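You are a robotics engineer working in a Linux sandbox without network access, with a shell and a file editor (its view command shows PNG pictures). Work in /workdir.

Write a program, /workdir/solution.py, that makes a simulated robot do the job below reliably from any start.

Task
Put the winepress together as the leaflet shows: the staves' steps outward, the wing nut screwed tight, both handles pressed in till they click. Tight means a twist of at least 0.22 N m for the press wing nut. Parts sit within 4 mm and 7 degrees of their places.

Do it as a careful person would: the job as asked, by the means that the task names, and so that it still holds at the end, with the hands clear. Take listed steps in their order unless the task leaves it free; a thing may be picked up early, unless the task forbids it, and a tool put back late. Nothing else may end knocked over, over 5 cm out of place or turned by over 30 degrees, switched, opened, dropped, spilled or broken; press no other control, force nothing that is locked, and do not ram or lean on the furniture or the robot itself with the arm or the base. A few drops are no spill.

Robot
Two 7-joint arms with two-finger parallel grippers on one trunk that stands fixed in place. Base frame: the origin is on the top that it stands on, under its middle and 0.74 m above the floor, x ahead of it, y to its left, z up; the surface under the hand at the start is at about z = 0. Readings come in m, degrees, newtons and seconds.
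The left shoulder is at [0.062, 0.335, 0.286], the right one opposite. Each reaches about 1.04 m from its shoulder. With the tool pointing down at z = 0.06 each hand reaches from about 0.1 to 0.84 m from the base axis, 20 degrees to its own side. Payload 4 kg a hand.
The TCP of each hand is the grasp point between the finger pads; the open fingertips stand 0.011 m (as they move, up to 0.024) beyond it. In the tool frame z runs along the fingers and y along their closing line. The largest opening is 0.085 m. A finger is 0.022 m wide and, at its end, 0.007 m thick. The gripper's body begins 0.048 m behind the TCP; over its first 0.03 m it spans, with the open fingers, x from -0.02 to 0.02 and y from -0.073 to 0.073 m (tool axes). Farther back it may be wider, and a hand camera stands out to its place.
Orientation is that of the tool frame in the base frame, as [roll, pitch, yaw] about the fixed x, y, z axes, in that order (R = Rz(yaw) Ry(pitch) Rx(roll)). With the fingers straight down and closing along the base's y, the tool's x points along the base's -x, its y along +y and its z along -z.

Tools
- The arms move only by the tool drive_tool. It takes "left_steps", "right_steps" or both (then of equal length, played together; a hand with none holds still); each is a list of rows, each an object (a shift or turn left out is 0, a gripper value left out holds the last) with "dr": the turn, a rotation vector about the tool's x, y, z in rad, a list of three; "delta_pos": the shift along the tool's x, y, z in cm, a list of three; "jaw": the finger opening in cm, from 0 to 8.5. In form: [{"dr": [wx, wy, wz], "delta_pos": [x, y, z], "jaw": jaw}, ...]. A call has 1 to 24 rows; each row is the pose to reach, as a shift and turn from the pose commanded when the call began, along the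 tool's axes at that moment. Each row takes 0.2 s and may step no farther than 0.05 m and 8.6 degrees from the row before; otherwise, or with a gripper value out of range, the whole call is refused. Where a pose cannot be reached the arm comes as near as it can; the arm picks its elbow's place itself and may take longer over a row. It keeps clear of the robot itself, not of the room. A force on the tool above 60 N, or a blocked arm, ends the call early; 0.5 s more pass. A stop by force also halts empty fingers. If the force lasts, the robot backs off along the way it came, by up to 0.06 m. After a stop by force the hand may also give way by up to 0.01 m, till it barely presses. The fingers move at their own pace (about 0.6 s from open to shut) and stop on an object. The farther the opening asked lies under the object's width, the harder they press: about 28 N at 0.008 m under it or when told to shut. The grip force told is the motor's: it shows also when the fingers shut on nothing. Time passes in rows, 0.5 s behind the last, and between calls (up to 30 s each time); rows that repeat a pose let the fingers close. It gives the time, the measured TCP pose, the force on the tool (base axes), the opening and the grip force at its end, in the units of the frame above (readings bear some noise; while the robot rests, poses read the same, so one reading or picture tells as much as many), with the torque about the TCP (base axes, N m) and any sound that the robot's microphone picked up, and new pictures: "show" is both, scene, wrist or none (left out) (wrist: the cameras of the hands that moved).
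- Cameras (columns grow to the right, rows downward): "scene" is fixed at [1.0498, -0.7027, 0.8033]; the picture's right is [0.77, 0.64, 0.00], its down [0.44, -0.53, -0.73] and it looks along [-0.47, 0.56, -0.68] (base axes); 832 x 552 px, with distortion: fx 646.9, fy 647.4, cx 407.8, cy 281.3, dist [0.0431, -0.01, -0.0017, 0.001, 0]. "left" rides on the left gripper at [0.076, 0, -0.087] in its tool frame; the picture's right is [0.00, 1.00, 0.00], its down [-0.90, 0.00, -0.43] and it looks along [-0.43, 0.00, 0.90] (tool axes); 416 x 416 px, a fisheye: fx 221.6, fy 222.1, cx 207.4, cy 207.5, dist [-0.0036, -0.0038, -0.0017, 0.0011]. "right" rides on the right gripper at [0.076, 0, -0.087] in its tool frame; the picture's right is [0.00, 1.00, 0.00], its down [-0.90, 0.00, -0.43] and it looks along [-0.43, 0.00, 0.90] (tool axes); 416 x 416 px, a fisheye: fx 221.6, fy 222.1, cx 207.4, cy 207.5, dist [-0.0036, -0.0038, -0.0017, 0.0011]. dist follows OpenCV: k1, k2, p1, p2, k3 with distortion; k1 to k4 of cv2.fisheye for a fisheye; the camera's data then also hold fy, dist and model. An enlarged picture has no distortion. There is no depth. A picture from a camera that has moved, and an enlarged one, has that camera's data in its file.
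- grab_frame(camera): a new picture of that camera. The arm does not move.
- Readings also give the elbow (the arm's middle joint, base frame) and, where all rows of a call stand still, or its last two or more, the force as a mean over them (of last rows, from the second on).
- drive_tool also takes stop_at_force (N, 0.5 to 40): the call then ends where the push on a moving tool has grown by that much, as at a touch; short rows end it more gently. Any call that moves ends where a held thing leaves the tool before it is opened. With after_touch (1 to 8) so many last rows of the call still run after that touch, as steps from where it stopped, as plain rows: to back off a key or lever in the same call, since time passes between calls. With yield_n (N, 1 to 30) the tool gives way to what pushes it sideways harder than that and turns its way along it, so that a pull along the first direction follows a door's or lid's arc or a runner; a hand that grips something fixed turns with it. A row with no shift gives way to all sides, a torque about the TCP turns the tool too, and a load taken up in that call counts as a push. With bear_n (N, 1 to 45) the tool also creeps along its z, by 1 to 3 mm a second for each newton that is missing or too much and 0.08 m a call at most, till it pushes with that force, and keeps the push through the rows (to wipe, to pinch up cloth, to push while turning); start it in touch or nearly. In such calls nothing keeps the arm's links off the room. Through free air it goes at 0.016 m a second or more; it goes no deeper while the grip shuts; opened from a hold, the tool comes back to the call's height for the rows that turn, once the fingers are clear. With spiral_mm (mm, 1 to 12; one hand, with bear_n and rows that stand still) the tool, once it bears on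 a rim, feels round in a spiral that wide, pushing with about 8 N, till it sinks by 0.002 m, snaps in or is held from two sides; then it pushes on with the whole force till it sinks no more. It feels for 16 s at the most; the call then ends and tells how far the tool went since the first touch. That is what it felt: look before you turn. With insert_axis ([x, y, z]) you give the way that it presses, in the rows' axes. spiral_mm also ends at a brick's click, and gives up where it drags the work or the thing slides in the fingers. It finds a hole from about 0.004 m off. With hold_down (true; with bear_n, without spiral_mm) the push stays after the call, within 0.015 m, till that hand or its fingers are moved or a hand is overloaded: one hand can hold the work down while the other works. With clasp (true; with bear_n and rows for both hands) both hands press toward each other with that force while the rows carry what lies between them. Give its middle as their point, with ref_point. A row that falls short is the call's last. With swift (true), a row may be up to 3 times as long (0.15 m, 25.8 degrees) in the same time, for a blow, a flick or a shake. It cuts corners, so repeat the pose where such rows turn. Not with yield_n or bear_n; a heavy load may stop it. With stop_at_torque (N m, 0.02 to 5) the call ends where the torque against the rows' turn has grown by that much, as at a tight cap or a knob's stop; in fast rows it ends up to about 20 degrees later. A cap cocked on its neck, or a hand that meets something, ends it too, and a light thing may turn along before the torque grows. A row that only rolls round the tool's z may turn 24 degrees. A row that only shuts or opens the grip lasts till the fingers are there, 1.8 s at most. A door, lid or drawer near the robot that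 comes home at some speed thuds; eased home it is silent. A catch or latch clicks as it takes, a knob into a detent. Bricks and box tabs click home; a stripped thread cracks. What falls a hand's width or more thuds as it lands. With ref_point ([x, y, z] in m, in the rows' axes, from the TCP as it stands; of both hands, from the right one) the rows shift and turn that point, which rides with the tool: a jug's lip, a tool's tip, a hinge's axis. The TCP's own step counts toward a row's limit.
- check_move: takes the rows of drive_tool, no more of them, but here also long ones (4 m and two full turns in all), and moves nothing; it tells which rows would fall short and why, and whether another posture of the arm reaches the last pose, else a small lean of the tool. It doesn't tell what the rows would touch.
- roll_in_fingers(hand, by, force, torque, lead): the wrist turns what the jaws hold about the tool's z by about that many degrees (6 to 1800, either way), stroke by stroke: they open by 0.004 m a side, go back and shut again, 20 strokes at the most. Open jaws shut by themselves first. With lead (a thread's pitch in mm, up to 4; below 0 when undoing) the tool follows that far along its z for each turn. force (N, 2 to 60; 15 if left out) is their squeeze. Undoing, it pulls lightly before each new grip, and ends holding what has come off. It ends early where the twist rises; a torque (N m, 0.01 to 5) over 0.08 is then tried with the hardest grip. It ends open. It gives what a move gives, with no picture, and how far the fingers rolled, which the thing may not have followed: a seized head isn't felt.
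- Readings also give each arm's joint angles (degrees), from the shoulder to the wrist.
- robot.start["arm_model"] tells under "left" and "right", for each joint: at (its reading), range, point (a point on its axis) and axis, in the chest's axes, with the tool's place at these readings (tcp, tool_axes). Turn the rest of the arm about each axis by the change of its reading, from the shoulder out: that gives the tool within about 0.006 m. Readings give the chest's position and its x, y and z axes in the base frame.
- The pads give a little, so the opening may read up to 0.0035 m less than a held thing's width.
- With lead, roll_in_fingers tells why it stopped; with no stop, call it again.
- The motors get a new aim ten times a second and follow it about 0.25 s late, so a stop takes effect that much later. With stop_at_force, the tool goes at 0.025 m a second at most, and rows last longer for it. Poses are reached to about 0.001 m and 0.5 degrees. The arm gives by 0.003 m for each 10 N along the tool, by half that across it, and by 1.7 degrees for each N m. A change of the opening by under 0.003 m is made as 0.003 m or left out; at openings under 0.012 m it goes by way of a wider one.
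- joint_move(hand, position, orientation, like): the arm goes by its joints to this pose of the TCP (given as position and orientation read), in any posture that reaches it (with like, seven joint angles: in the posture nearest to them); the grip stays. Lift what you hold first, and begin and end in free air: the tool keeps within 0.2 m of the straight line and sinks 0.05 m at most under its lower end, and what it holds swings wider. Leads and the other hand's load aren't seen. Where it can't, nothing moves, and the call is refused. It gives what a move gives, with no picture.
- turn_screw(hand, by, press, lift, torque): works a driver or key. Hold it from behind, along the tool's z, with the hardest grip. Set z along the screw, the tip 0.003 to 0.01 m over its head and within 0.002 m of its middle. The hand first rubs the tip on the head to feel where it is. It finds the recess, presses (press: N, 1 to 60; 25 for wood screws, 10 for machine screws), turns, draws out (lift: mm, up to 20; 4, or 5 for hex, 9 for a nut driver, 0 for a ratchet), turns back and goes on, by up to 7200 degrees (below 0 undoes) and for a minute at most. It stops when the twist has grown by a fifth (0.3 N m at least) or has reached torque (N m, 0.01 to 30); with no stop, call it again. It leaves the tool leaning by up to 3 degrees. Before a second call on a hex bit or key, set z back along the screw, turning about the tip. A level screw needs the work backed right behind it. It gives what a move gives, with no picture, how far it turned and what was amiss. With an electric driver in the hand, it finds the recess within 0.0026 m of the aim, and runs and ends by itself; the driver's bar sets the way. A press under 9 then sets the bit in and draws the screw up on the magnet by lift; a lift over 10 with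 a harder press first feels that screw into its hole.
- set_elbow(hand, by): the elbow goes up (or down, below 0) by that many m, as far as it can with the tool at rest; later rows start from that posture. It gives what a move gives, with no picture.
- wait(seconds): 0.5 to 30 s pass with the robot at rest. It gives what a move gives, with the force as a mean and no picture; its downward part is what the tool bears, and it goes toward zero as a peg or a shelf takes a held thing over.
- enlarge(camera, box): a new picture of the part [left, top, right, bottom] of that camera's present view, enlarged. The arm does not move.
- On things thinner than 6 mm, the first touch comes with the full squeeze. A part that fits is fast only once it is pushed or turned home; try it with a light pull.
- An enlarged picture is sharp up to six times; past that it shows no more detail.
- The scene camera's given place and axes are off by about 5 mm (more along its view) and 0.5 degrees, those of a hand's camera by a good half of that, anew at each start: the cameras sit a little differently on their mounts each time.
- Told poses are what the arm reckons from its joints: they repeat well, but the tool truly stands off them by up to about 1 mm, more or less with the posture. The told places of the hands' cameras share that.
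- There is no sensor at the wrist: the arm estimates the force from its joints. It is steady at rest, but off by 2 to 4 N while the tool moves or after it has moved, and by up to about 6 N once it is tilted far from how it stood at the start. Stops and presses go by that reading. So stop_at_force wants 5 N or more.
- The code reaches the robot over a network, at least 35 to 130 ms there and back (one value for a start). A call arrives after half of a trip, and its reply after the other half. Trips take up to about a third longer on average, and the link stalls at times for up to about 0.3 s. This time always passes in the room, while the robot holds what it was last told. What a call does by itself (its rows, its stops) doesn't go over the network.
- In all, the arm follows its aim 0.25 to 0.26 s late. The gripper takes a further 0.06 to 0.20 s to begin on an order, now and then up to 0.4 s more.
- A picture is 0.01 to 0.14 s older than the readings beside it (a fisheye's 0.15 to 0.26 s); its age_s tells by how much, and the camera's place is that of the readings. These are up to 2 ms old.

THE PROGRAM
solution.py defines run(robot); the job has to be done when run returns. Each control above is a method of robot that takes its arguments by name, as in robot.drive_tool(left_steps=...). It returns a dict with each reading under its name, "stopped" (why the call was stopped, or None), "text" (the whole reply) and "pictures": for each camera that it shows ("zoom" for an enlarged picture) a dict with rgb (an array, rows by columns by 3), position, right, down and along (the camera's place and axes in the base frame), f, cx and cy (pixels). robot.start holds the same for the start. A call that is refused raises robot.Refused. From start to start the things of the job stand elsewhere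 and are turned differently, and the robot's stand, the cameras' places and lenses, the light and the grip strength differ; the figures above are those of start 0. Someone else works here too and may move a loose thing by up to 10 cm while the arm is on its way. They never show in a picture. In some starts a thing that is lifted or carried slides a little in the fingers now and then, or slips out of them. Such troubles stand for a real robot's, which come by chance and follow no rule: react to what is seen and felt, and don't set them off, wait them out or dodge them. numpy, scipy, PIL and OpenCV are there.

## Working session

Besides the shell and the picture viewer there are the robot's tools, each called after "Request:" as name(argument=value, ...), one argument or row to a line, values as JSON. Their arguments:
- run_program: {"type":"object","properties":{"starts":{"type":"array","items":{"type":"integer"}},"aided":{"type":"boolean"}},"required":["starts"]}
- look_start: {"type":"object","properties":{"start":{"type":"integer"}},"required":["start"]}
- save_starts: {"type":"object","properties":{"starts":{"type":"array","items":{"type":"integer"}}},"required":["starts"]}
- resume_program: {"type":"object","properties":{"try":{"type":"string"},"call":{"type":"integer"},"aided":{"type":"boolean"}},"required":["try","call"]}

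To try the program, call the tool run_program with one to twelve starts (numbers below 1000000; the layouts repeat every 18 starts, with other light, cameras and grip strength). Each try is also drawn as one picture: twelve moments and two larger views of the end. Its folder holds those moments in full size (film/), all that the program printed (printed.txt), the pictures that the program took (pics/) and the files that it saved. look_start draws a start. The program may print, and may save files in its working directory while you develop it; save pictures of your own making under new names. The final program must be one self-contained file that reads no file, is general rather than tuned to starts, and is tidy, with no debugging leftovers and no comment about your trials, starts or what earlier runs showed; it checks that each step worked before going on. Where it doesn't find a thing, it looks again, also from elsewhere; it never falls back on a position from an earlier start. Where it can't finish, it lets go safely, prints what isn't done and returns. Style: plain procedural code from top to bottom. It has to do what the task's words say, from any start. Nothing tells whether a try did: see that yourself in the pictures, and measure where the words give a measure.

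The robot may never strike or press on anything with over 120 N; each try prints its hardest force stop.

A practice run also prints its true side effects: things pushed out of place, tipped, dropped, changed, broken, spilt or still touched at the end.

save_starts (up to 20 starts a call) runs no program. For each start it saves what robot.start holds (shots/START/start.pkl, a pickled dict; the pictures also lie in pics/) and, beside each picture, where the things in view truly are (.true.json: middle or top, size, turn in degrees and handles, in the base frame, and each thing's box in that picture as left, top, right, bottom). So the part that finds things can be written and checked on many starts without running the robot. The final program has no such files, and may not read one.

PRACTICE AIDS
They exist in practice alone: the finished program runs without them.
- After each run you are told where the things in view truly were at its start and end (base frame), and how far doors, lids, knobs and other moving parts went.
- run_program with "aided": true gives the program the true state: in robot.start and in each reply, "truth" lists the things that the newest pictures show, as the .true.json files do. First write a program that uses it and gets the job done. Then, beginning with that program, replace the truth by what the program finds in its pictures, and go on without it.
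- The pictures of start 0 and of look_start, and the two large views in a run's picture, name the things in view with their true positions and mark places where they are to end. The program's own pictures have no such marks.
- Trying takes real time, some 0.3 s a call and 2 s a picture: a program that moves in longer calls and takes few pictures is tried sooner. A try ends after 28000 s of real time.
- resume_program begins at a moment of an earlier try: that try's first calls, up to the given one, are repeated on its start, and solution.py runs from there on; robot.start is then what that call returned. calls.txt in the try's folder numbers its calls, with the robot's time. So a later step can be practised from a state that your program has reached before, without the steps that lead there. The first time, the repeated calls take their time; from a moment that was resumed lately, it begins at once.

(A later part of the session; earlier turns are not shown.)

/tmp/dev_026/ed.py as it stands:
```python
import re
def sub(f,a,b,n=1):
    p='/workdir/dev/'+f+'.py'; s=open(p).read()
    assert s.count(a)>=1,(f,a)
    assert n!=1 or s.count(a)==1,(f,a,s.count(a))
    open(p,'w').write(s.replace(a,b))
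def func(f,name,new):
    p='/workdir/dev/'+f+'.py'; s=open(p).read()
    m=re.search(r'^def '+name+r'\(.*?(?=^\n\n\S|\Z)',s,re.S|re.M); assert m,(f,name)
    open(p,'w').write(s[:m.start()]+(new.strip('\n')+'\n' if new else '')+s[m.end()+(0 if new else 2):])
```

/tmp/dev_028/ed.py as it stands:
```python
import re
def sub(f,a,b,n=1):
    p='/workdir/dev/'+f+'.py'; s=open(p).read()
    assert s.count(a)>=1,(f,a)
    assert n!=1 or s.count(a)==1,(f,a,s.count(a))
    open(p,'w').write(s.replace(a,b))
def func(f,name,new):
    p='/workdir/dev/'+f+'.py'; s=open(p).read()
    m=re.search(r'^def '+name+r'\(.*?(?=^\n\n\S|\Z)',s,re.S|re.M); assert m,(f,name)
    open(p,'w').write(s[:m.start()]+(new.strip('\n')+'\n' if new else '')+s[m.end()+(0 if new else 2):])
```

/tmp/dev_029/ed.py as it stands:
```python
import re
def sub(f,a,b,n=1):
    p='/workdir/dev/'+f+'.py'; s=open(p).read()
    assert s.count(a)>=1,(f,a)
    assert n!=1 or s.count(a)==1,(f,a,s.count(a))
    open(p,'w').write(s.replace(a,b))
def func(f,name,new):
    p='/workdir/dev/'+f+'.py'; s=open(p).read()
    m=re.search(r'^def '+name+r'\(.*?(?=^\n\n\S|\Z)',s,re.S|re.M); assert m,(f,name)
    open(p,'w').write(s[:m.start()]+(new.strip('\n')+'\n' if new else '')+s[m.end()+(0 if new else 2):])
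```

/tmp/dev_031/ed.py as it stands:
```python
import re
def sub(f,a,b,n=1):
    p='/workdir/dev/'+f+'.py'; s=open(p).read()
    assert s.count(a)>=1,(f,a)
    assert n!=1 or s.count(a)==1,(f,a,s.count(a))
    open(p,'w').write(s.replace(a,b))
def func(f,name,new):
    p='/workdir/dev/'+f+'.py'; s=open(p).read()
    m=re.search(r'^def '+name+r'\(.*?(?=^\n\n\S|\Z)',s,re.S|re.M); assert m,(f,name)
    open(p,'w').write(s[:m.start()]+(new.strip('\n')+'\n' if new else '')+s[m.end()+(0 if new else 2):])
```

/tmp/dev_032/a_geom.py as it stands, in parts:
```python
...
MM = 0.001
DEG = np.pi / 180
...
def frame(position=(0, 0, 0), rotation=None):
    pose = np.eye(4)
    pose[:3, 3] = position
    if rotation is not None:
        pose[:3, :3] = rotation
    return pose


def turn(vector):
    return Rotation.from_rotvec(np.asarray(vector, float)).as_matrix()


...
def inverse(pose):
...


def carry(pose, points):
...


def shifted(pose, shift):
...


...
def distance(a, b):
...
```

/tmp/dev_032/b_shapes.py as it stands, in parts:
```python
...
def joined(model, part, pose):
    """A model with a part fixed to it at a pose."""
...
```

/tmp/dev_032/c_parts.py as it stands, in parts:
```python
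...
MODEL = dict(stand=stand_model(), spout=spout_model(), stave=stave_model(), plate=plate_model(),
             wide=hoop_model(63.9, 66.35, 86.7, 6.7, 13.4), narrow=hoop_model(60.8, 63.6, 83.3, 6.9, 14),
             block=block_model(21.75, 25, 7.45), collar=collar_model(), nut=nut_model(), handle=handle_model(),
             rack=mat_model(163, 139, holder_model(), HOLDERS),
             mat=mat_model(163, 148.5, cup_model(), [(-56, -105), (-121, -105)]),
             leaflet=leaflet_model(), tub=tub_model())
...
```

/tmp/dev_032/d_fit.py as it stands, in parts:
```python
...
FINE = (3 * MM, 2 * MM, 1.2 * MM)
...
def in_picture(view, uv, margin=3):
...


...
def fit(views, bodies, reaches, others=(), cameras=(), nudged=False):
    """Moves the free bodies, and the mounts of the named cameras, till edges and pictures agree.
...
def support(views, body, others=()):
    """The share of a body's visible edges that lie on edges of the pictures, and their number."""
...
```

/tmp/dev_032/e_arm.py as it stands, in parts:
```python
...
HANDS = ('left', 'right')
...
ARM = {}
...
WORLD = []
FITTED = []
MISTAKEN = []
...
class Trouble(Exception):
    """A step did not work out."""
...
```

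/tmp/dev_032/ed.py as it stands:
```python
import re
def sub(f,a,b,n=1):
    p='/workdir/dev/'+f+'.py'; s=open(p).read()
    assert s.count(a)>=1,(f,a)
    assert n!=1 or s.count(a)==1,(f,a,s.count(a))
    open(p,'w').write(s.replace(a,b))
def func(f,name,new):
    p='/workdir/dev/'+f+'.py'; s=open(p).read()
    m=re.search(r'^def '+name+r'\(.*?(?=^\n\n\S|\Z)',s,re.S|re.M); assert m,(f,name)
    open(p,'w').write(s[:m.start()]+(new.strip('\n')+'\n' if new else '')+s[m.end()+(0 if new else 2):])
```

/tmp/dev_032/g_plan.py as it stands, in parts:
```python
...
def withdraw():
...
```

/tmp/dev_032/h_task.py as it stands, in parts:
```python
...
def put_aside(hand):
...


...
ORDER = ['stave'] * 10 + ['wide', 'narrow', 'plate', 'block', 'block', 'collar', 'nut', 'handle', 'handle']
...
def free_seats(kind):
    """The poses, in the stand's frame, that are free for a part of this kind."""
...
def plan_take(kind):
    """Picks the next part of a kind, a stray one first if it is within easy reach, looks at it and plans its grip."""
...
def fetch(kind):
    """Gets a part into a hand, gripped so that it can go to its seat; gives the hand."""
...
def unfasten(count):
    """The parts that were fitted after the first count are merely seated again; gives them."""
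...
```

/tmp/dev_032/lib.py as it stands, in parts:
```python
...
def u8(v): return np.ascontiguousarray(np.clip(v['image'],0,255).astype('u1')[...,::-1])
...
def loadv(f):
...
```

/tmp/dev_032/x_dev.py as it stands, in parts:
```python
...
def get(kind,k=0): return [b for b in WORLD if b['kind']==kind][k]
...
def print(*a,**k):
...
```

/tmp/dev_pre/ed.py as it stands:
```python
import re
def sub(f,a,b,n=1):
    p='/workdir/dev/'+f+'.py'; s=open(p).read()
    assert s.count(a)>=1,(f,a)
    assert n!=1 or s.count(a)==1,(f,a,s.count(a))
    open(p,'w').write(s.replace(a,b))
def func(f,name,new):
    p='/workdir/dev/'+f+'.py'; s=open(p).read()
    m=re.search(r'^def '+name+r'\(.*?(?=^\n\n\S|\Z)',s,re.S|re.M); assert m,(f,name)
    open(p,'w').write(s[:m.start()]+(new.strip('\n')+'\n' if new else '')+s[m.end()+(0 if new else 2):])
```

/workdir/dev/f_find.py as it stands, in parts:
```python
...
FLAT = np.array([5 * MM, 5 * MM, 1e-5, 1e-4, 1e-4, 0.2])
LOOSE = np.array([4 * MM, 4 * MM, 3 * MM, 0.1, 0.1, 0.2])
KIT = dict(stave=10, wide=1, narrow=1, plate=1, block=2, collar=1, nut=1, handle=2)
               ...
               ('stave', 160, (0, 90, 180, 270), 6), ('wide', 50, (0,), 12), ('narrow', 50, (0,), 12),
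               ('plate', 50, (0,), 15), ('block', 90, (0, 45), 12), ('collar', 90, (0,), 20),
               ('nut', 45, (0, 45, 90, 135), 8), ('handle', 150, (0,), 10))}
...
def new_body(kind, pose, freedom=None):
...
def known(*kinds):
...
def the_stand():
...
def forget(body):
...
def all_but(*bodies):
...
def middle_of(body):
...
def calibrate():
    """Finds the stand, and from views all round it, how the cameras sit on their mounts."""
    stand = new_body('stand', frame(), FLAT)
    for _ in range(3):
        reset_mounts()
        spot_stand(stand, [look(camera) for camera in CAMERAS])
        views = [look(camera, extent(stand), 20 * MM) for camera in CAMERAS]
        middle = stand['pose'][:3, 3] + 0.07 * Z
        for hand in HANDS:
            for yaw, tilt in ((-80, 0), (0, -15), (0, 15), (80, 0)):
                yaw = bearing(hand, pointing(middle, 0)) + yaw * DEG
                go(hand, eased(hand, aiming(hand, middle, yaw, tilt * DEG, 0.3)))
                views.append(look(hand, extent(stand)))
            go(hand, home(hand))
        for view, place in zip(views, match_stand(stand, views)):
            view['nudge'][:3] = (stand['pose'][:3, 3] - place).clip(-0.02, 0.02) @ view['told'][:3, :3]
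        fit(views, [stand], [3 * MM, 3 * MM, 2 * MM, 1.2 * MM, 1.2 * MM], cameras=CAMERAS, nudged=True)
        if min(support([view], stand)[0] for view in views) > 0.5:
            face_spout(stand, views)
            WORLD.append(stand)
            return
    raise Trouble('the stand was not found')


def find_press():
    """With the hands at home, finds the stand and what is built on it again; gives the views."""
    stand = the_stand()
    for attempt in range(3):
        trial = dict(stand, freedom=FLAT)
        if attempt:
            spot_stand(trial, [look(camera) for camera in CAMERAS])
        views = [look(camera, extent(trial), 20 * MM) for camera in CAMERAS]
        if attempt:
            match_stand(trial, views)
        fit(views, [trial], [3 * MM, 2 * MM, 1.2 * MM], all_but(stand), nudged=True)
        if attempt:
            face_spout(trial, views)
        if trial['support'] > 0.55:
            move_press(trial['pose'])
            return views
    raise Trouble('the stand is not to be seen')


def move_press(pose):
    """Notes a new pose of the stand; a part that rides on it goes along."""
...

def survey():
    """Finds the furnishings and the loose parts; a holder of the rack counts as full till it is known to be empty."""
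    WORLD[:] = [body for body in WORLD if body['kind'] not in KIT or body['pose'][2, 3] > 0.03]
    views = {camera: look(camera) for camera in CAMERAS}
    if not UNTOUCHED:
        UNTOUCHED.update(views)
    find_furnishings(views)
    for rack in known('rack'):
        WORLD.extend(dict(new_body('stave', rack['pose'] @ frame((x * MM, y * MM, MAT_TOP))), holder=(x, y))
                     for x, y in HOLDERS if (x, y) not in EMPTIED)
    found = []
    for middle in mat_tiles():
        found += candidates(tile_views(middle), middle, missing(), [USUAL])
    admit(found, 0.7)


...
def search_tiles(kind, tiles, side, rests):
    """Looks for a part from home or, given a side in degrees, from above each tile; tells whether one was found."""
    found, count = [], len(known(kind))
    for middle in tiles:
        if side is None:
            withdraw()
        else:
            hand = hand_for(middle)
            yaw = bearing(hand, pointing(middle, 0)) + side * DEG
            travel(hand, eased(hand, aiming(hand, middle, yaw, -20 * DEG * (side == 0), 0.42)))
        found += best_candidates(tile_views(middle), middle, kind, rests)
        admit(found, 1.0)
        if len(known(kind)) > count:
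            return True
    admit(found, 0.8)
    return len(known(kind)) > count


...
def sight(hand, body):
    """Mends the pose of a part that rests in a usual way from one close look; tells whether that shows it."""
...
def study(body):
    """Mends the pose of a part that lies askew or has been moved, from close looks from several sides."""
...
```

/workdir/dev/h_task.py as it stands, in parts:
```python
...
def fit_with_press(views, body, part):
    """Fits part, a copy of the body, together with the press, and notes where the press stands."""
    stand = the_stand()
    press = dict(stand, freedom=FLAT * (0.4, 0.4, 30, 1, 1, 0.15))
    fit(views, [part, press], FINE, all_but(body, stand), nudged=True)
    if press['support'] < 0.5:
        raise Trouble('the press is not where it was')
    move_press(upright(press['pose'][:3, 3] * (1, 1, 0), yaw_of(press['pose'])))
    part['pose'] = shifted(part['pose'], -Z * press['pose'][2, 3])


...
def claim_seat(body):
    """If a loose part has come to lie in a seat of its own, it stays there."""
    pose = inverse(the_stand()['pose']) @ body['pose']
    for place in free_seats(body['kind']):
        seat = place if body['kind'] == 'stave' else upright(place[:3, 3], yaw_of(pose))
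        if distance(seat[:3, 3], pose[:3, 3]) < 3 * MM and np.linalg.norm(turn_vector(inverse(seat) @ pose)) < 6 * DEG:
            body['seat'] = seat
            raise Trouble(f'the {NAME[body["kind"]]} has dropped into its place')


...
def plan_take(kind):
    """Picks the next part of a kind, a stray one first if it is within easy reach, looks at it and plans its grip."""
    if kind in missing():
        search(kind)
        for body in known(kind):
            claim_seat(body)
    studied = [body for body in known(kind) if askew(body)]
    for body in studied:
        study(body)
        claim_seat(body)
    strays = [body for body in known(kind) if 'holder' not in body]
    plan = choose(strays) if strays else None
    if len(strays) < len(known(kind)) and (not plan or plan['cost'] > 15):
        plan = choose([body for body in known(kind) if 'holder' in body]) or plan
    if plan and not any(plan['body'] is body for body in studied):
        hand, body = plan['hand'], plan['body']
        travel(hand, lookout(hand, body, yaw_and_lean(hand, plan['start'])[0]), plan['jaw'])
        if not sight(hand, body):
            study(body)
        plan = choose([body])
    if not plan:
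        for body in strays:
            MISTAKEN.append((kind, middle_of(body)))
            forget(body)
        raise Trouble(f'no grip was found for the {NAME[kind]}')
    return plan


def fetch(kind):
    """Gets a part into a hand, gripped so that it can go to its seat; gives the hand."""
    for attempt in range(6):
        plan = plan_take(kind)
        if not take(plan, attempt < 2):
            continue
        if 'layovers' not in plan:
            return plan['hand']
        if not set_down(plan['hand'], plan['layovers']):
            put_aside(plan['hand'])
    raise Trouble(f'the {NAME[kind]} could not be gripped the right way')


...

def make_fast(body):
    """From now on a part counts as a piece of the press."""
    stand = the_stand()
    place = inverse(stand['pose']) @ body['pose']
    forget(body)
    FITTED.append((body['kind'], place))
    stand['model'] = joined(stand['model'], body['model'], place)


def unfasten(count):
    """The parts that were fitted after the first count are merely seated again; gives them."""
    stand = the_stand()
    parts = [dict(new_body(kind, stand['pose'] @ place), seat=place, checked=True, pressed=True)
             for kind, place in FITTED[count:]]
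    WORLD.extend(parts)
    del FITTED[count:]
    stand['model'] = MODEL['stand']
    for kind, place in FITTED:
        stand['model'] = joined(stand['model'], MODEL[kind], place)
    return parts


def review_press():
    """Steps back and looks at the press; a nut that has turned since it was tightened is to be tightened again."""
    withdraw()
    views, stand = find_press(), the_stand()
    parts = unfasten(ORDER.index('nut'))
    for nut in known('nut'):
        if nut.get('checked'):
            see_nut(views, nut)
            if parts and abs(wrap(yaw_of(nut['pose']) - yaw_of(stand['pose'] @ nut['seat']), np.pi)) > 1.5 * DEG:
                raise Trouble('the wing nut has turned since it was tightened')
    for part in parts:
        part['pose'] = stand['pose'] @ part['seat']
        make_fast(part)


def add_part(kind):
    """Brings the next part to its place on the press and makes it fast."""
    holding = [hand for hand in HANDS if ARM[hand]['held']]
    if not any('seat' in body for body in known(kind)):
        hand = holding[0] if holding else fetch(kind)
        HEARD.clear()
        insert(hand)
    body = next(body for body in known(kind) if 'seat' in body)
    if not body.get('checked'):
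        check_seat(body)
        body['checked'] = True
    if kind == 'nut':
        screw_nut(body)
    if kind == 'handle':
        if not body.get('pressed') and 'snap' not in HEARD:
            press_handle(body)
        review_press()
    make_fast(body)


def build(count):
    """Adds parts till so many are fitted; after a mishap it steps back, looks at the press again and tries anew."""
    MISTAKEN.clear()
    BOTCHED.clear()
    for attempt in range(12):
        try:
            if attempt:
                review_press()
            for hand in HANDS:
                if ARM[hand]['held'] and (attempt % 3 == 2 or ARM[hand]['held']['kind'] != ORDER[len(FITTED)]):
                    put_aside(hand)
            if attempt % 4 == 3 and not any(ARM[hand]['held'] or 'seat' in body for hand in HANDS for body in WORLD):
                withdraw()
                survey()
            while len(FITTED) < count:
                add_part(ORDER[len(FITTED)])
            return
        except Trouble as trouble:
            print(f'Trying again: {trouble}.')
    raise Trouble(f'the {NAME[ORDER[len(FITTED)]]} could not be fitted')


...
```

```bash
cd /workdir; cat > /tmp/e.py <<'E'
exec(open('/workdir/dev/ed.py').read())
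func('d_fit','in_picture','''def in_picture(view, uv, margin=3):
    (height, width), u, v = view['image'].shape[:2], uv[..., 0], uv[..., 1]
    inside = (u >= margin) & (v >= margin) & (u <= width - 1 - margin) & (v <= height - 1 - margin)
    if view['lens'] == 'fisheye':
        inside &= np.hypot(u - view['c'][0], v - view['c'][1]) < 1.02 * view['f'][0]
    return inside
''')
E
python3 /tmp/e.py; cd runs; for d in 02[4-9]_* 03[012]_*; do [ -f $d/log.txt ] || continue; n=$(grep -c "slipped out" $d/log.txt); [ $n -gt 0 ] && { echo -n "$d: "; grep -B1 "slipped out" $d/log.txt | grep -v "^--" | sed -E 's/ +\[[0-9]+s #[0-9]+ [0-9]+r\] //; s/F \[.*//; s/Trying again: the (.*) slipped.*/<\1>/' | tr '\n' ' ' | cut -c1-400; echo; }; done; ls -d 02[4-9]_* 03[012]_* | wc -l
```

```text
024_start3: go l [400.   71.7 230.8]  <handle> 

025_start10: go r [ 563.1 -201.4  300.9]  <stave> go r [ 421.9 -151.5  233. ]  <press block> 

025_start7: set_jaw r [ 581.9 -247.7  271.2]  <stave> 

026_start10: go r [ 555.  -191.3  144.7]  <stave> go l [575.7 203.9  67.5]  <wide hoop> go l [400.5 185.   94. ]  <handle> 

026_start17: go r [ 315.8 -224.1   58.8]  <thrust collar> 

027_start8: go l [545.6 298.1 112.8]  <stave> 

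027_start9: go r [ 581.  -202.   145.2]  <stave> go l [674.9  60.9  88.2]  <stave> set_jaw r [ 479.  -354.   111.4]  <press plate> 

029_start9: go l [577.4 165.2  67.8]  <wide hoop> 

030_start32: go r [ 560.3 -199.5  160.7]  <stave> 

031_start19: go r [518.5 -86.9 264.7]  <stave>   takeright [ 682.56 -417.17  113.11] cost 1.2 crowd 0.0 lean 0,0 w 11 jaw 23  <stave> go l [703.6 397.7  67.7]  <wing nut> go l [598.3 176.5  66.7]  <wing nut> 

031_start21: go r [ 514.  -133.1  144.5]  <stave> go r [ 632.7 -193.6  145.2]  <stave> go r [ 582.9 -334.5  145.1]  <stave> go l [ 369.4 -138.8   58.3]  <thrust collar> go l [ 369. -127.   63.]  <thrust collar> go r [ 361.8 -147.    63. ]  <thrust collar> 

031_start23: go r [ 595.5 -199.6  145.7]  <stave> go r [ 516.5 -147.1   74.3]  <press block> go l [448.2 185.7  66.2]  <handle> 

031_start25: go r [ 357.3 -137.6   79.2]  <thrust collar> 

031_start35: go r [ 564.8 -119.7  144.6]  <stave> go r [ 543.3 -300.8   67.8]  <stave> go l [587.8 278.1 144.4]  <stave> go l [455.2 -82.4  71.6]  <thrust collar> 

031_start51: go l [594.8 299.   66.3]  <wide hoop> go r [504.3 -24.7 249.2]  <press plate> 

032_start11: go r [ 562.8 -193.7  145.4]  <stave> 

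032_start3: go r [508.4 -95.9 145.6]  <stave> 

032_start8: go l [549.1 196.4 155.1]  <wide hoop> go l [467.8 377.5  66.8]  <narrow hoop> 

032_start9: go r [ 565.2 -192.3  145.4]  <stave> go r [ 580.7 -237.   144.1]  <stave> go l [628.9 264.2  66.9]  <wide hoop> 

56
```

```bash
cd /workdir/runs; for s in 4 9 11 1 8; do echo "--- $s"; grep -E "^(Trying|Stopped|DROP|== 1[0-9])" 032_start$s/log.txt | uniq -c | cut -c1-150 | tail -12; ls 032_start$s | grep find_press_left | tr '\n' ' '; echo; done
```

```text
--- 4
      1 DROP 1 stave [140s #85 418r] [600.21  44.83 180.62] low 130 r 43
      1 Trying again: dropped on purpose.
      1 == 10 wide [545s #363 1696r]
      1 == 11 narrow [588s #393 1852r]
      1 DROP 11 narrow [613s #408 1942r] [566.03  71.55 197.52] low 190 r 0
      1 Trying again: dropped on purpose.
      1 Trying again: the narrow hoop has dropped into its place.
      1 == 12 plate [618s #433 2068r]
      1 DROP 12 plate [658s #447 2138r] [566.09  71.29 212.29] low 190 r 0
      1 Trying again: dropped on purpose.
     11 Trying again: the stand is not to be seen.
      1 Stopped: the press plate could not be fitted. Not done: press plate, press block, press block, thrust collar, wing nut, handle, handle.
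v0091_1_find_press_left.pkl v0412_11_find_press_left.pkl v0429_11_find_press_left.pkl v0451_12_find_press_left.pkl v0454_12_find_press_left.pkl v0457_12_find_press_left.pkl v0460_12_find_press_left.pkl v0463_12_find_press_left.pkl v0466_12_find_press_left.pkl v0469_12_find_press_left.pkl v0472_12_find_press_left.pkl v0475_12_find_press_left.pkl v0478_12_find_press_left.pkl v0481_12_find_press_left.pkl v0484_12_find_press_left.pkl v0487_12_find_press_left.pkl v0490_12_find_press_left.pkl v0493_12_find_press_left.pkl v0496_12_find_press_left.pkl v0499_12_find_press_left.pkl v0502_12_find_press_left.pkl v0505_12_find_press_left.pkl v0508_12_find_press_left.pkl v0511_12_find_press_left.pkl v0514_12_find_press_left.pkl v0517_12_find_press_left.pkl v0520_12_find_press_left.pkl v0523_12_find_press_left.pkl v0526_12_find_press_left.pkl v0529_12_find_press_left.pkl v0532_12_find_press_left.pkl v0535_12_find_press_left.pkl v0538_12_find_press_left.pkl v0541_12_find_press_left.pkl v0544_12_find_press_left.pkl v0547_12_find_press_left.pkl v0550_12_find_press_left.pkl v0553_12_find_press_left.pkl v0556_12_find_press_left.pkl v0559_12_find_press_left.pkl v0562_12_find_press_left.pkl v0565_12_find_press_left.pkl v0568_12_find_press_left.pkl v0571_12_find_press_left.pkl v0574_12_find_press_left.pkl v0577_12_find_press_left.pkl v0580_12_find_press_left.pkl v0583_12_find_press_left.pkl v0586_12_find_press_left.pkl v0589_12_find_press_left.pkl v0592_12_find_press_left.pkl v0595_12_find_press_left.pkl v0598_12_find_press_left.pkl v0601_12_find_press_left.pkl v0604_12_find_press_left.pkl v0607_12_find_press_left.pkl v0610_12_find_press_left.pkl v0613_12_find_press_left.pkl 
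--- 9
      1 DROP 3 stave [215s #136 638r] [573.76 -95.73 196.43] low 146 r 56
      1 Trying again: dropped on purpose.
      1 Trying again: the stave has dropped into its place.
      2 Trying again: the stave slipped out of the fingers.
      1 == 10 wide [1293s #568 5482r]
      1 Trying again: the wide hoop slipped out of the fingers.
      1 DROP 10 wide [1353s #603 5648r] [528.33 -65.4  197.12] low 190 r 1
      1 Trying again: dropped on purpose.
     10 Trying again: the stand is not to be seen.
      1 Stopped: the wide hoop could not be fitted. Not done: wide hoop, narrow hoop, press plate, press block, press block, thrust collar, wing nut, 
v0140_3_find_press_left.pkl v0157_3_find_press_left.pkl v0259_7_find_press_left.pkl v0295_7_find_press_left.pkl v0584_10_find_press_left.pkl v0607_10_find_press_left.pkl v0610_10_find_press_left.pkl v0613_10_find_press_left.pkl v0616_10_find_press_left.pkl v0619_10_find_press_left.pkl v0622_10_find_press_left.pkl v0625_10_find_press_left.pkl v0628_10_find_press_left.pkl v0631_10_find_press_left.pkl v0634_10_find_press_left.pkl v0637_10_find_press_left.pkl v0640_10_find_press_left.pkl v0643_10_find_press_left.pkl v0646_10_find_press_left.pkl v0649_10_find_press_left.pkl v0652_10_find_press_left.pkl v0655_10_find_press_left.pkl v0658_10_find_press_left.pkl v0661_10_find_press_left.pkl v0664_10_find_press_left.pkl v0667_10_find_press_left.pkl v0670_10_find_press_left.pkl v0673_10_find_press_left.pkl v0676_10_find_press_left.pkl v0679_10_find_press_left.pkl v0682_10_find_press_left.pkl v0685_10_find_press_left.pkl v0688_10_find_press_left.pkl v0691_10_find_press_left.pkl v0694_10_find_press_left.pkl v0697_10_find_press_left.pkl v0700_10_find_press_left.pkl v0703_10_find_press_left.pkl v0706_10_find_press_left.pkl v0709_10_find_press_left.pkl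 v0712_10_find_press_left.pkl v0715_10_find_press_left.pkl v0718_10_find_press_left.pkl v0721_10_find_press_left.pkl v0724_10_find_press_left.pkl v0727_10_find_press_left.pkl v0730_10_find_press_left.pkl v0733_10_find_press_left.pkl v0736_10_find_press_left.pkl v0739_10_find_press_left.pkl v0742_10_find_press_left.pkl v0745_10_find_press_left.pkl v0748_10_find_press_left.pkl v0751_10_find_press_left.pkl v0754_10_find_press_left.pkl 
--- 11
      1 Trying again: the stave slipped out of the fingers.
      1 DROP 7 stave [407s #259 1235r] [503.3  -56.27 195.85] low 146 r 55
      1 Trying again: dropped on purpose.
      1 == 10 wide [732s #385 2858r]
      1 == 11 narrow [771s #415 2988r]
      1 DROP 11 narrow [795s #430 3056r] [512.51  -1.33 195.2 ] low 188 r 0
      1 Trying again: dropped on purpose.
     11 Trying again: the stand is not to be seen.
      1 Stopped: the narrow hoop could not be fitted. Not done: narrow hoop, press plate, press block, press block, thrust collar, wing nut, handle, h
v0084_1_find_press_left.pkl v0263_7_find_press_left.pkl v0434_11_find_press_left.pkl v0437_11_find_press_left.pkl v0440_11_find_press_left.pkl v0443_11_find_press_left.pkl v0446_11_find_press_left.pkl v0449_11_find_press_left.pkl v0452_11_find_press_left.pkl v0455_11_find_press_left.pkl v0458_11_find_press_left.pkl v0461_11_find_press_left.pkl v0464_11_find_press_left.pkl v0467_11_find_press_left.pkl v0470_11_find_press_left.pkl v0473_11_find_press_left.pkl v0476_11_find_press_left.pkl v0479_11_find_press_left.pkl v0482_11_find_press_left.pkl v0485_11_find_press_left.pkl v0488_11_find_press_left.pkl v0491_11_find_press_left.pkl v0494_11_find_press_left.pkl v0497_11_find_press_left.pkl v0500_11_find_press_left.pkl v0503_11_find_press_left.pkl v0506_11_find_press_left.pkl v0509_11_find_press_left.pkl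 v0512_11_find_press_left.pkl v0515_11_find_press_left.pkl v0518_11_find_press_left.pkl v0521_11_find_press_left.pkl v0524_11_find_press_left.pkl v0527_11_find_press_left.pkl v0530_11_find_press_left.pkl v0533_11_find_press_left.pkl v0536_11_find_press_left.pkl v0539_11_find_press_left.pkl v0542_11_find_press_left.pkl v0545_11_find_press_left.pkl v0548_11_find_press_left.pkl v0551_11_find_press_left.pkl v0554_11_find_press_left.pkl v0557_11_find_press_left.pkl v0560_11_find_press_left.pkl v0563_11_find_press_left.pkl v0566_11_find_press_left.pkl v0569_11_find_press_left.pkl v0572_11_find_press_left.pkl v0575_11_find_press_left.pkl v0578_11_find_press_left.pkl v0581_11_find_press_left.pkl v0584_11_find_press_left.pkl v0587_11_find_press_left.pkl v0590_11_find_press_left.pkl v0593_11_find_press_left.pkl v0596_11_find_press_left.pkl 
--- 1
      1 DROP 1 stave [136s #84 413r] [549.79  18.12 210.94] low 161 r 51
      1 Trying again: dropped on purpose.
      1 == 10 wide [493s #330 1492r]
      1 DROP 10 wide [524s #347 1575r] [507.85 -11.23 196.1 ] low 189 r 1
      1 Trying again: dropped on purpose.
      1 == 11 narrow [708s #459 2546r]
      1 == 12 plate [744s #489 2643r]
      1 DROP 12 plate [774s #508 2710r] [507.47 -10.99 212.93] low 190 r 0
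      1 Trying again: dropped on purpose.
      1 Stopped: the press plate was not found. Not done: press plate, press block, press block, thrust collar, wing nut, handle, handle.
v0088_1_find_press_left.pkl v0351_10_find_press_left.pkl v0512_12_find_press_left.pkl 
--- 8
      1 Trying again: the stave is not where it was seen.
      1 == 10 wide [776s #421 4395r]
      1 Trying again: the wide hoop slipped out of the fingers.
      1 == 11 narrow [846s #470 4588r]
      1 Trying again: the narrow hoop slipped out of the fingers.
      1 == 12 plate [908s #514 4778r]
      1 == 13 block [946s #542 4897r]
      1 DROP 13 block [968s #557 4971r] [565.77  -0.34 201.54] low 189 r 1
      1 Trying again: dropped on purpose.
      1 Trying again: the fingers missed the press block.
      1 Trying again: the press block would not go in.
      1 Stopped: test time is up. Not done: press block, press block, thrust collar, wing nut, handle, handle.
v0191_5_find_press_left.pkl v0219_5_find_press_left.pkl v0440_10_find_press_left.pkl v0484_11_find_press_left.pkl v0561_13_find_press_left.pkl v0601_13_find_press_left.pkl v0687_13_find_press_left.pkl 
```

```bash
cd /workdir/runs; cat > /tmp/t.py <<'E'
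exec(open('/workdir/dev/lib.py').read())
import glob
rows=[]
for s,n in ((4,451),(9,607),(11,434),(1,512),(8,561)):
    vs=[loadv(glob.glob(f'032_start{s}/v{k:04d}_*')[0]) for k in (n,n+1,n+2)]
    st=the_stand(); t=dict(st,freedom=FLAT); fit(vs,[t],FINE,all_but(st),nudged=True); move_press(t['pose'])
    out=[t['support']]
    parts=unfasten(0)
    for p in parts: p['freedom']=LOOSE*(.4,.4,.5,.3,.3,.1)
    t0=time.time(); fit(vs,parts,(4*MM,)+FINE,WORLD)
    print(s,round(out[0],2),'bare',round(support(vs,st,WORLD)[0],2),round(time.time()-t0,1),' | '.join(f"{p['kind'][0]} {p['support']:.2f} top {np.round((carry(inverse(st['pose']@p['seat'])@p['pose'],(0,0,.1*(p['kind']=='stave')))-(0,0,.1*(p['kind']=='stave')))*1000,0).astype(int)}" for p in parts))
    rows.append(np.vstack([cv2.resize(u8(v),(380,380)) for v in vs]))
cv2.imwrite('/workdir/pics/m.png',np.hstack(rows))
E
python3 /tmp/t.py
```

```text
4 0.49 bare 0.75 0.9 s 0.63 top [ 1  8 -7] | s 0.67 top [-4  0  0] | s 0.46 top [ 0 -4 -4] | s 0.78 top [-5 -1  1] | s 0.71 top [-4  0  0] | s 0.72 top [-2  1  0] | s 0.68 top [-1  0 -4] | s 0.55 top [-1 -3 -2] | s 0.71 top [-3  0  1] | s 0.47 top [ 3  4 -3] | w 0.57 top [1 4 1] | n 0.46 top [ 0  1 -2]
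9 0.48 bare 0.81 0.6 s 0.72 top [-5 -1 -1] | s 0.76 top [-4  0 -1] | s 0.75 top [-4  1  0] | s 0.58 top [ 0 -3  3] | s 0.76 top [-3  0  0] | s 0.82 top [-4 -1  0] | s 0.72 top [-4 -1  0] | s 0.82 top [-4  0  0] | s 0.67 top [-4  1  0] | s 0.57 top [-1  1 -4]
11 0.5 bare 0.83 0.8 s 0.71 top [-4  2 -1] | s 0.70 top [-3  0 -1] | s 0.84 top [-4 -1 -1] | s 0.59 top [-3  0  1] | s 0.84 top [-4  0  0] | s 0.77 top [-4  0  0] | s 0.77 top [-4  2  1] | s 0.88 top [-3  0  0] | s 0.54 top [ 3 -4 -3] | s 0.70 top [-4  0  1] | w 0.56 top [0 0 2]
1 0.66 bare 0.76 0.8 s 0.86 top [0 0 0] | s 0.78 top [0 0 0] | s 0.79 top [0 0 0] | s 0.73 top [0 0 0] | s 0.82 top [2 0 0] | s 0.63 top [0 0 1] | s 0.67 top [0 0 0] | s 0.45 top [ 1 -2  4] | s 0.53 top [ 3 -2 -4] | s 0.47 top [ 3 -1 -2] | w 0.81 top [0 0 0] | n 0.82 top [-1  0 -1]
8 0.75 bare 0.86 0.9 s 0.77 top [0 0 0] | s 0.76 top [0 0 0] | s 0.84 top [1 0 0] | s 0.81 top [0 0 0] | s 0.80 top [0 0 0] | s 0.76 top [0 2 0] | s 0.69 top [0 0 0] | s 0.79 top [1 0 0] | s 0.74 top [0 0 0] | s 0.81 top [1 0 0] | w 0.78 top [0 0 0] | n 0.84 top [0 0 0] | p 0.54 top [0 0 0]
```

View /workdir/pics/m.png

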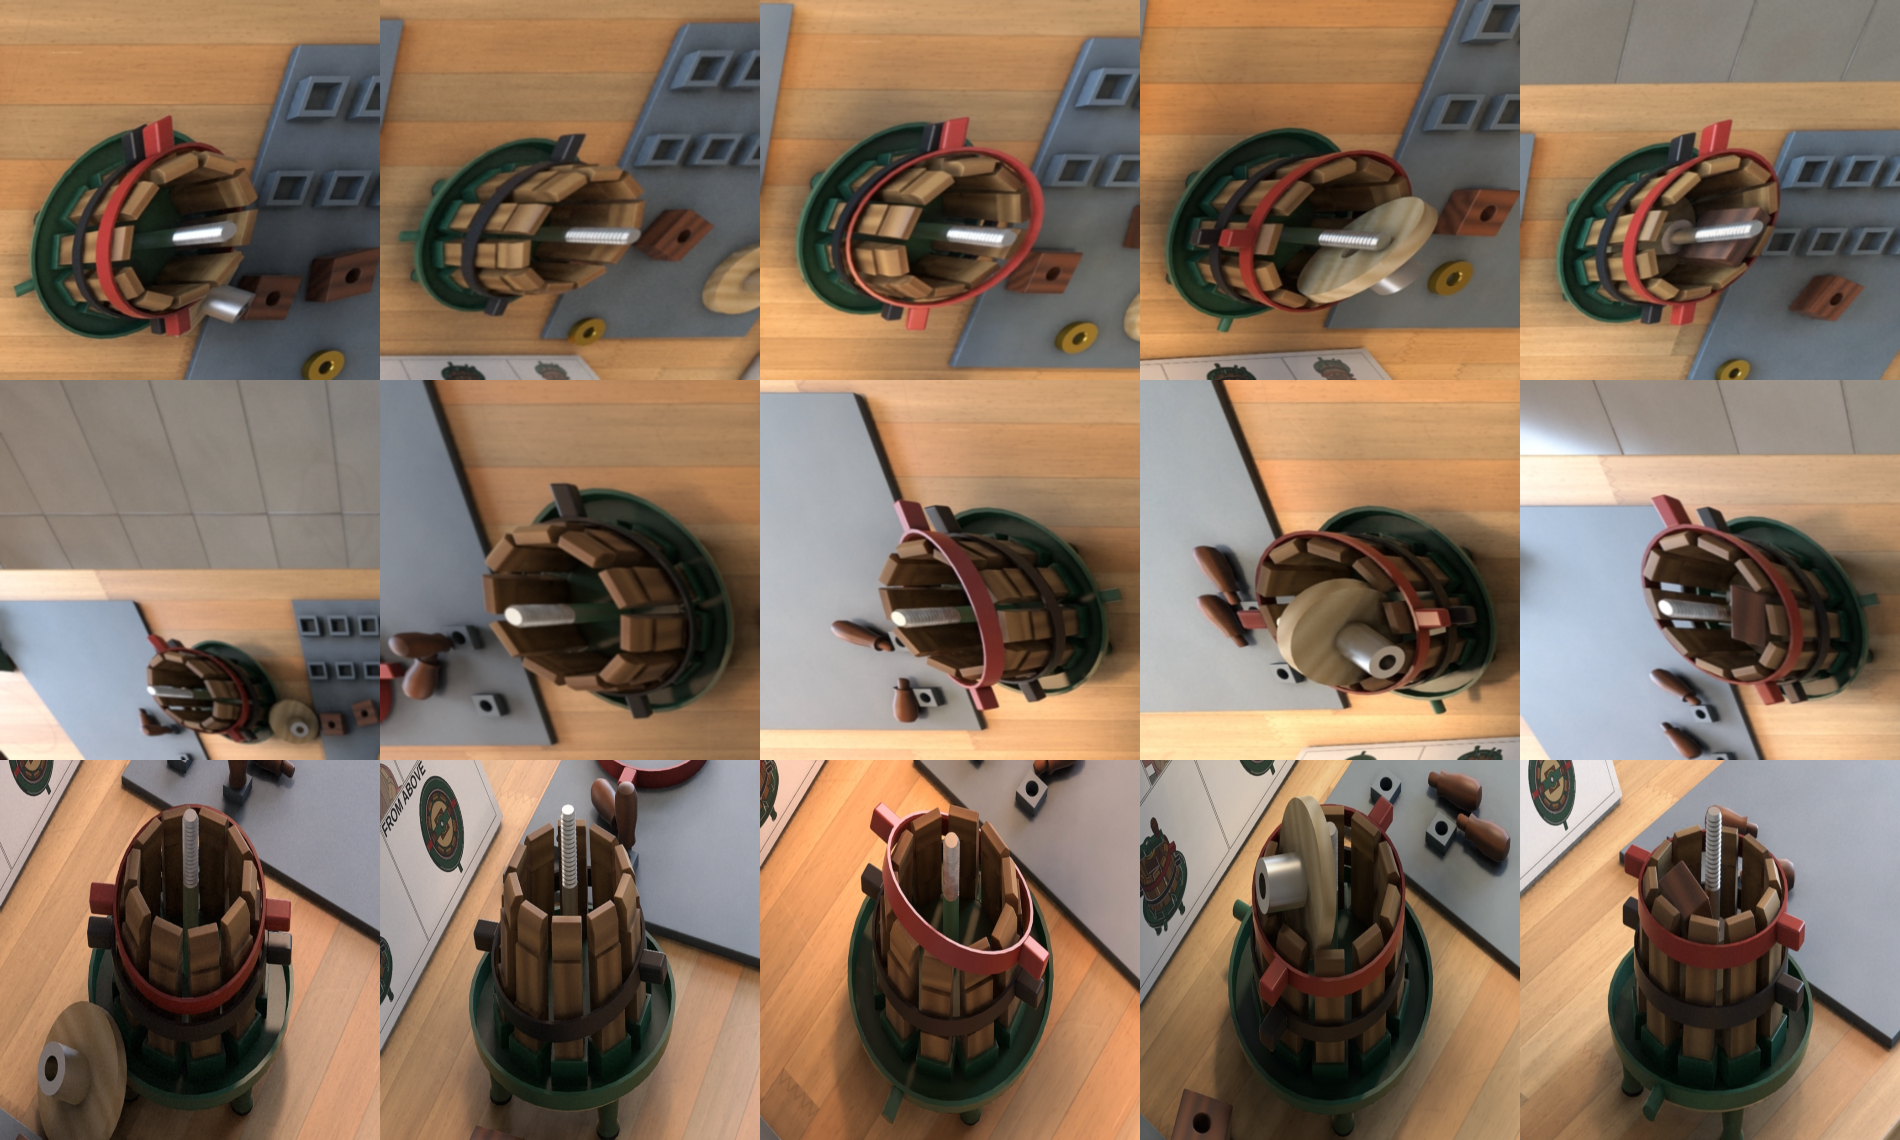

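```bash
cd /workdir; cat > /tmp/e.py <<'E'
exec(open('/workdir/dev/ed.py').read())
sub('f_find',"('plate', 50, (0,), 15)","('plate', 110, (0,), 12)")
sub('f_find',"""        if trial['support'] > 0.55:
            move_press(trial['pose'])""","""        bare = dict(stand['model'], edges=MODEL['stand']['edges'])
        if max(trial['support'], support(views, dict(trial, model=bare), all_but(stand))[0]) > 0.6:
            move_press(trial['pose'])""")
sub('h_task',"""    if press['support'] < 0.5:
""","""    if press['support'] < 0.45:
""")
sub('h_task',"""    pose = inverse(the_stand()['pose']) @ body['pose']
    for place in free_seats(body['kind']):
""","""    pose = inverse(the_stand()['pose']) @ body['pose']
    for place in [] if the_stand().get('jammed') else free_seats(body['kind']):
""")
sub('h_task',"""        if not sight(hand, body):
            study(body)
""","""        place, seen = middle_of(body), sight(hand, body)
        if 'holder' in body and not MISTAKEN and (not seen or distance(place, middle_of(body)) > 4 * MM):
            MISTAKEN.append((kind, place))
            survey()
            raise Trouble('the rack may have moved')
        if not seen:
            study(body)
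""")
sub('f_find',"""    WORLD[:] = [body for body in WORLD if body['kind'] not in KIT or""","""    withdraw()
    WORLD[:] = [body for body in WORLD if body['kind'] not in KIT or""")
sub('h_task',"""                withdraw()
                survey()
""","""                survey()
""")
sub('h_task',"""    for attempt in range(6):
        plan = plan_take(kind)
""","""    for hand in HANDS:
        if ARM[hand]['held']:
            return hand
    for attempt in range(6):
        plan = plan_take(kind)
""")
sub('h_task',"""    holding = [hand for hand in HANDS if ARM[hand]['held']]
    if not any('seat' in body for body in known(kind)):
        hand = holding[0] if holding else fetch(kind)
""","""    if not any('seat' in body for body in known(kind)):
        hand = fetch(kind)
""")
func('h_task','make_fast','''def press_model(lean=0.0):
    """The stand with the fitted parts on it, the staves leaning inward by an angle."""
    model = MODEL['stand']
    for kind, place in FITTED:
        model = joined(model, MODEL[kind], place @ frame(rotation=turn(-Y * lean * (kind == 'stave'))))
    return model


def make_fast(body):
    """From now on a part counts as a piece of the press."""
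    stand = the_stand()
    forget(body)
    FITTED.append((body['kind'], inverse(stand['pose']) @ body['pose']))
    stand['model'] = press_model()
''')
sub('h_task',"""    stand['model'] = MODEL['stand']
    for kind, place in FITTED:
        stand['model'] = joined(stand['model'], MODEL[kind], place)
    return parts
""","""    stand['model'] = press_model()
    return parts
""")
sub('h_task',"""    views, stand = find_press(), the_stand()
""","""    views, stand = find_press(), the_stand()
    if ORDER[len(FITTED)] in ('wide', 'narrow', 'plate'):
        straight, leaning = (support(views, dict(stand, model=press_model(lean)))[0] for lean in (0, 2.3 * DEG))
        stand['jammed'] = leaning > straight + 0.05
""")
sub('h_task',"""def add_part(kind):""",'''def free_staves():
    """A hoop that was knocked off its steps jams the staves inward; all that is over them has to come off again."""
    while True:
        kind = ORDER[len(FITTED)]
        WORLD[:] = [new_body(kind, body['pose']) if 'seat' in body else body for body in WORLD]
        put_aside(fetch(kind))
        if kind == 'wide':
            raise Trouble('the hoops had jammed the staves')
        unfasten(len(FITTED) - 1)


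def add_part(kind):''')
sub('h_task',"""            while len(FITTED) < count:
                add_part""","""            if the_stand().get('jammed'):
                free_staves()
            while len(FITTED) < count:
                add_part""")
E
python3 /tmp/e.py; cd runs; cat > /tmp/t.py <<'E'
exec(open('/workdir/dev/lib.py').read())
import glob
for f in sorted(glob.glob('03[12]_start*/v*find_press_left.pkl')):
    d,n=f.split('/')[0],int(f.split('/')[1][1:5]); k=int(f.split('/')[1].split('_')[1])
    if k<9 or glob.glob(f'{d}/v{n-3:04d}_*find_press_left*'): continue
    vs=[loadv(glob.glob(f'{d}/v{j:04d}_*')[0]) for j in (n,n+1,n+2)]
    st=the_stand(); t=dict(st,freedom=FLAT); fit(vs,[t],FINE,all_but(st),nudged=True); move_press(t['pose'])
    bare=dict(st['model'],edges=MODEL['stand']['edges'])
    print(d,k,n,round(t['support'],2),'bare',round(support(vs,dict(t,model=bare),all_but(st))[0],2),[round(support(vs,dict(st,model=press_model(a*DEG)))[0],2) for a in (0,1.5,2,2.3)],
      'off',[round(support(vs,dict(t,model=bare,pose=shifted(t['pose'],s)),all_but(st))[0],2) for s in (X*.004,Y*.01,X*.03)])
E
python3 /tmp/t.py
```

```text
031_start19 9 371 0.84 bare 0.87 [0.84, 0.57, 0.54, 0.53] off [0.46, 0.38, 0.26]
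031_start19 16 625 0.73 bare 0.84 [0.73, 0.59, 0.58, 0.58] off [0.51, 0.37, 0.23]
031_start19 16 645 0.73 bare 0.85 [0.73, 0.59, 0.58, 0.58] off [0.49, 0.36, 0.25]
031_start19 17 875 0.68 bare 0.84 [0.67, 0.54, 0.53, 0.53] off [0.54, 0.36, 0.25]
031_start19 17 881 0.68 bare 0.84 [0.67, 0.54, 0.53, 0.53] off [0.53, 0.38, 0.24]
031_start19 17 896 0.68 bare 0.84 [0.68, 0.54, 0.54, 0.53] off [0.55, 0.37, 0.23]
031_start19 17 960 0.67 bare 0.84 [0.67, 0.54, 0.53, 0.53] off [0.55, 0.36, 0.23]
031_start19 17 966 0.67 bare 0.84 [0.66, 0.53, 0.53, 0.52] off [0.52, 0.36, 0.24]
031_start19 17 1032 0.66 bare 0.83 [0.66, 0.53, 0.53, 0.52] off [0.54, 0.36, 0.26]
031_start19 17 1118 0.65 bare 0.84 [0.64, 0.52, 0.51, 0.51] off [0.51, 0.36, 0.26]
031_start19 17 1124 0.65 bare 0.84 [0.65, 0.52, 0.51, 0.51] off [0.54, 0.34, 0.26]
031_start19 17 1159 0.65 bare 0.85 [0.65, 0.53, 0.52, 0.51] off [0.53, 0.37, 0.25]
031_start21 9 434 0.88 bare 0.89 [0.88, 0.61, 0.58, 0.56] off [0.41, 0.34, 0.28]
031_start21 9 461 0.89 bare 0.9 [0.89, 0.61, 0.58, 0.56] off [0.42, 0.33, 0.27]
031_start21 9 486 0.88 bare 0.9 [0.88, 0.61, 0.58, 0.57] off [0.42, 0.35, 0.28]
031_start21 9 533 0.88 bare 0.9 [0.88, 0.61, 0.59, 0.57] off [0.42, 0.34, 0.27]
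031_start21 15 780 0.81 bare 0.88 [0.81, 0.64, 0.63, 0.62] off [0.46, 0.36, 0.27]
031_start21 15 812 0.81 bare 0.89 [0.81, 0.64, 0.63, 0.62] off [0.47, 0.35, 0.27]
031_start21 15 835 0.81 bare 0.88 [0.81, 0.64, 0.63, 0.62] off [0.46, 0.34, 0.27]
031_start21 17 1077 0.83 bare 0.9 [0.83, 0.68, 0.68, 0.66] off [0.49, 0.36, 0.28]
031_start23 9 399 0.81 bare 0.79 [0.8, 0.57, 0.56, 0.54] off [0.44, 0.31, 0.26]
031_start23 14 529 0.76 bare 0.78 [0.76, 0.59, 0.59, 0.58] off [0.45, 0.32, 0.26]
031_start23 18 825 0.71 bare 0.7 [0.71, 0.6, 0.58, 0.58] off [0.42, 0.34, 0.28]
031_start23 18 912 0.71 bare 0.69 [0.71, 0.6, 0.58, 0.58] off [0.43, 0.34, 0.26]
031_start23 18 937 0.72 bare 0.69 [0.72, 0.61, 0.58, 0.58] off [0.43, 0.34, 0.27]
031_start23 18 1043 0.71 bare 0.67 [0.71, 0.6, 0.58, 0.58] off [0.41, 0.35, 0.27]
031_start23 18 1067 0.71 bare 0.69 [0.71, 0.6, 0.59, 0.58] off [0.42, 0.33, 0.26]
031_start23 18 1092 0.71 bare 0.7 [0.71, 0.6, 0.58, 0.58] off [0.44, 0.33, 0.27]
031_start23 18 1117 0.71 bare 0.71 [0.71, 0.6, 0.58, 0.58] off [0.42, 0.35, 0.28]
031_start23 18 1156 0.71 bare 0.7 [0.71, 0.59, 0.57, 0.57] off [0.44, 0.36, 0.27]
031_start23 18 1243 0.71 bare 0.7 [0.71, 0.6, 0.58, 0.58] off [0.43, 0.35, 0.27]
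031_start23 18 1268 0.71 bare 0.7 [0.71, 0.59, 0.57, 0.57] off [0.41, 0.33, 0.27]
031_start23 18 1291 0.71 bare 0.69 [0.71, 0.6, 0.58, 0.57] off [0.42, 0.34, 0.27]
031_start25 15 462 0.83 bare 0.9 [0.83, 0.67, 0.67, 0.66] off [0.48, 0.34, 0.32]
031_start35 15 1139 0.74 bare 0.86 [0.74, 0.58, 0.59, 0.59] off [0.49, 0.34, 0.26]
031_start50 10 341 0.86 bare 0.87 [0.86, 0.58, 0.57, 0.56] off [0.43, 0.28, 0.31]
031_start50 18 751 0.8 bare 0.85 [0.8, 0.65, 0.65, 0.65] off [0.51, 0.31, 0.28]
031_start51 10 308 0.84 bare 0.87 [0.84, 0.59, 0.56, 0.54] off [0.46, 0.37, 0.28]
031_start51 12 416 0.64 bare 0.73 [0.64, 0.51, 0.51, 0.51] off [0.43, 0.31, 0.25]
032_start0 14 561 0.69 bare 0.91 [0.69, 0.55, 0.54, 0.55] off [0.51, 0.44, 0.27]
032_start0 17 855 0.79 bare 0.9 [0.79, 0.66, 0.66, 0.65] off [0.53, 0.37, 0.32]
032_start0 17 912 0.79 bare 0.91 [0.78, 0.66, 0.65, 0.65] off [0.52, 0.4, 0.3]
032_start0 18 963 0.77 bare 0.88 [0.76, 0.64, 0.64, 0.63] off [0.52, 0.39, 0.3]
032_start1 10 351 0.72 bare 0.82 [0.72, 0.55, 0.54, 0.54] off [0.43, 0.35, 0.33]
032_start1 12 512 0.66 bare 0.77 [0.66, 0.55, 0.54, 0.54] off [0.44, 0.34, 0.3]
032_start11 11 434 0.5 bare 0.81 [0.5, 0.58, 0.64, 0.64] off [0.41, 0.29, 0.28]
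032_start2 9 385 0.85 bare 0.89 [0.85, 0.56, 0.55, 0.55] off [0.46, 0.4, 0.28]
032_start2 14 667 0.77 bare 0.89 [0.77, 0.6, 0.59, 0.58] off [0.46, 0.35, 0.26]
032_start4 11 412 0.68 bare 0.77 [0.68, 0.59, 0.55, 0.53] off [0.48, 0.37, 0.3]
032_start4 11 429 0.74 bare 0.8 [0.68, 0.59, 0.55, 0.53] off [0.46, 0.35, 0.3]
032_start4 12 451 0.49 bare 0.73 [0.49, 0.53, 0.57, 0.6] off [0.48, 0.35, 0.32]
032_start5 17 771 0.75 bare 0.74 [0.75, 0.62, 0.62, 0.61] off [0.46, 0.38, 0.31]
032_start5 17 830 0.74 bare 0.73 [0.73, 0.6, 0.6, 0.59] off [0.47, 0.36, 0.3]
032_start5 18 875 0.7 bare 0.7 [0.69, 0.55, 0.55, 0.55] off [0.45, 0.35, 0.31]
032_start5 17 911 0.72 bare 0.71 [0.7, 0.58, 0.57, 0.57] off [0.46, 0.35, 0.32]
032_start6 14 561 0.74 bare 0.89 [0.74, 0.58, 0.57, 0.57] off [0.5, 0.38, 0.29]
032_start8 10 440 0.88 bare 0.91 [0.88, 0.6, 0.56, 0.55] off [0.45, 0.36, 0.3]
032_start8 11 484 0.85 bare 0.91 [0.85, 0.61, 0.58, 0.57] off [0.45, 0.37, 0.31]
032_start8 13 561 0.75 bare 0.85 [0.75, 0.61, 0.6, 0.58] off [0.44, 0.35, 0.31]
032_start8 13 601 0.75 bare 0.86 [0.75, 0.62, 0.6, 0.58] off [0.46, 0.33, 0.31]
032_start8 13 687 0.63 bare 0.81 [0.63, 0.58, 0.55, 0.55] off [0.47, 0.36, 0.32]
032_start9 10 584 0.85 bare 0.87 [0.85, 0.58, 0.57, 0.56] off [0.43, 0.42, 0.31]
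032_start9 10 607 0.48 bare 0.81 [0.48, 0.56, 0.69, 0.74] off [0.41, 0.4, 0.28]
```

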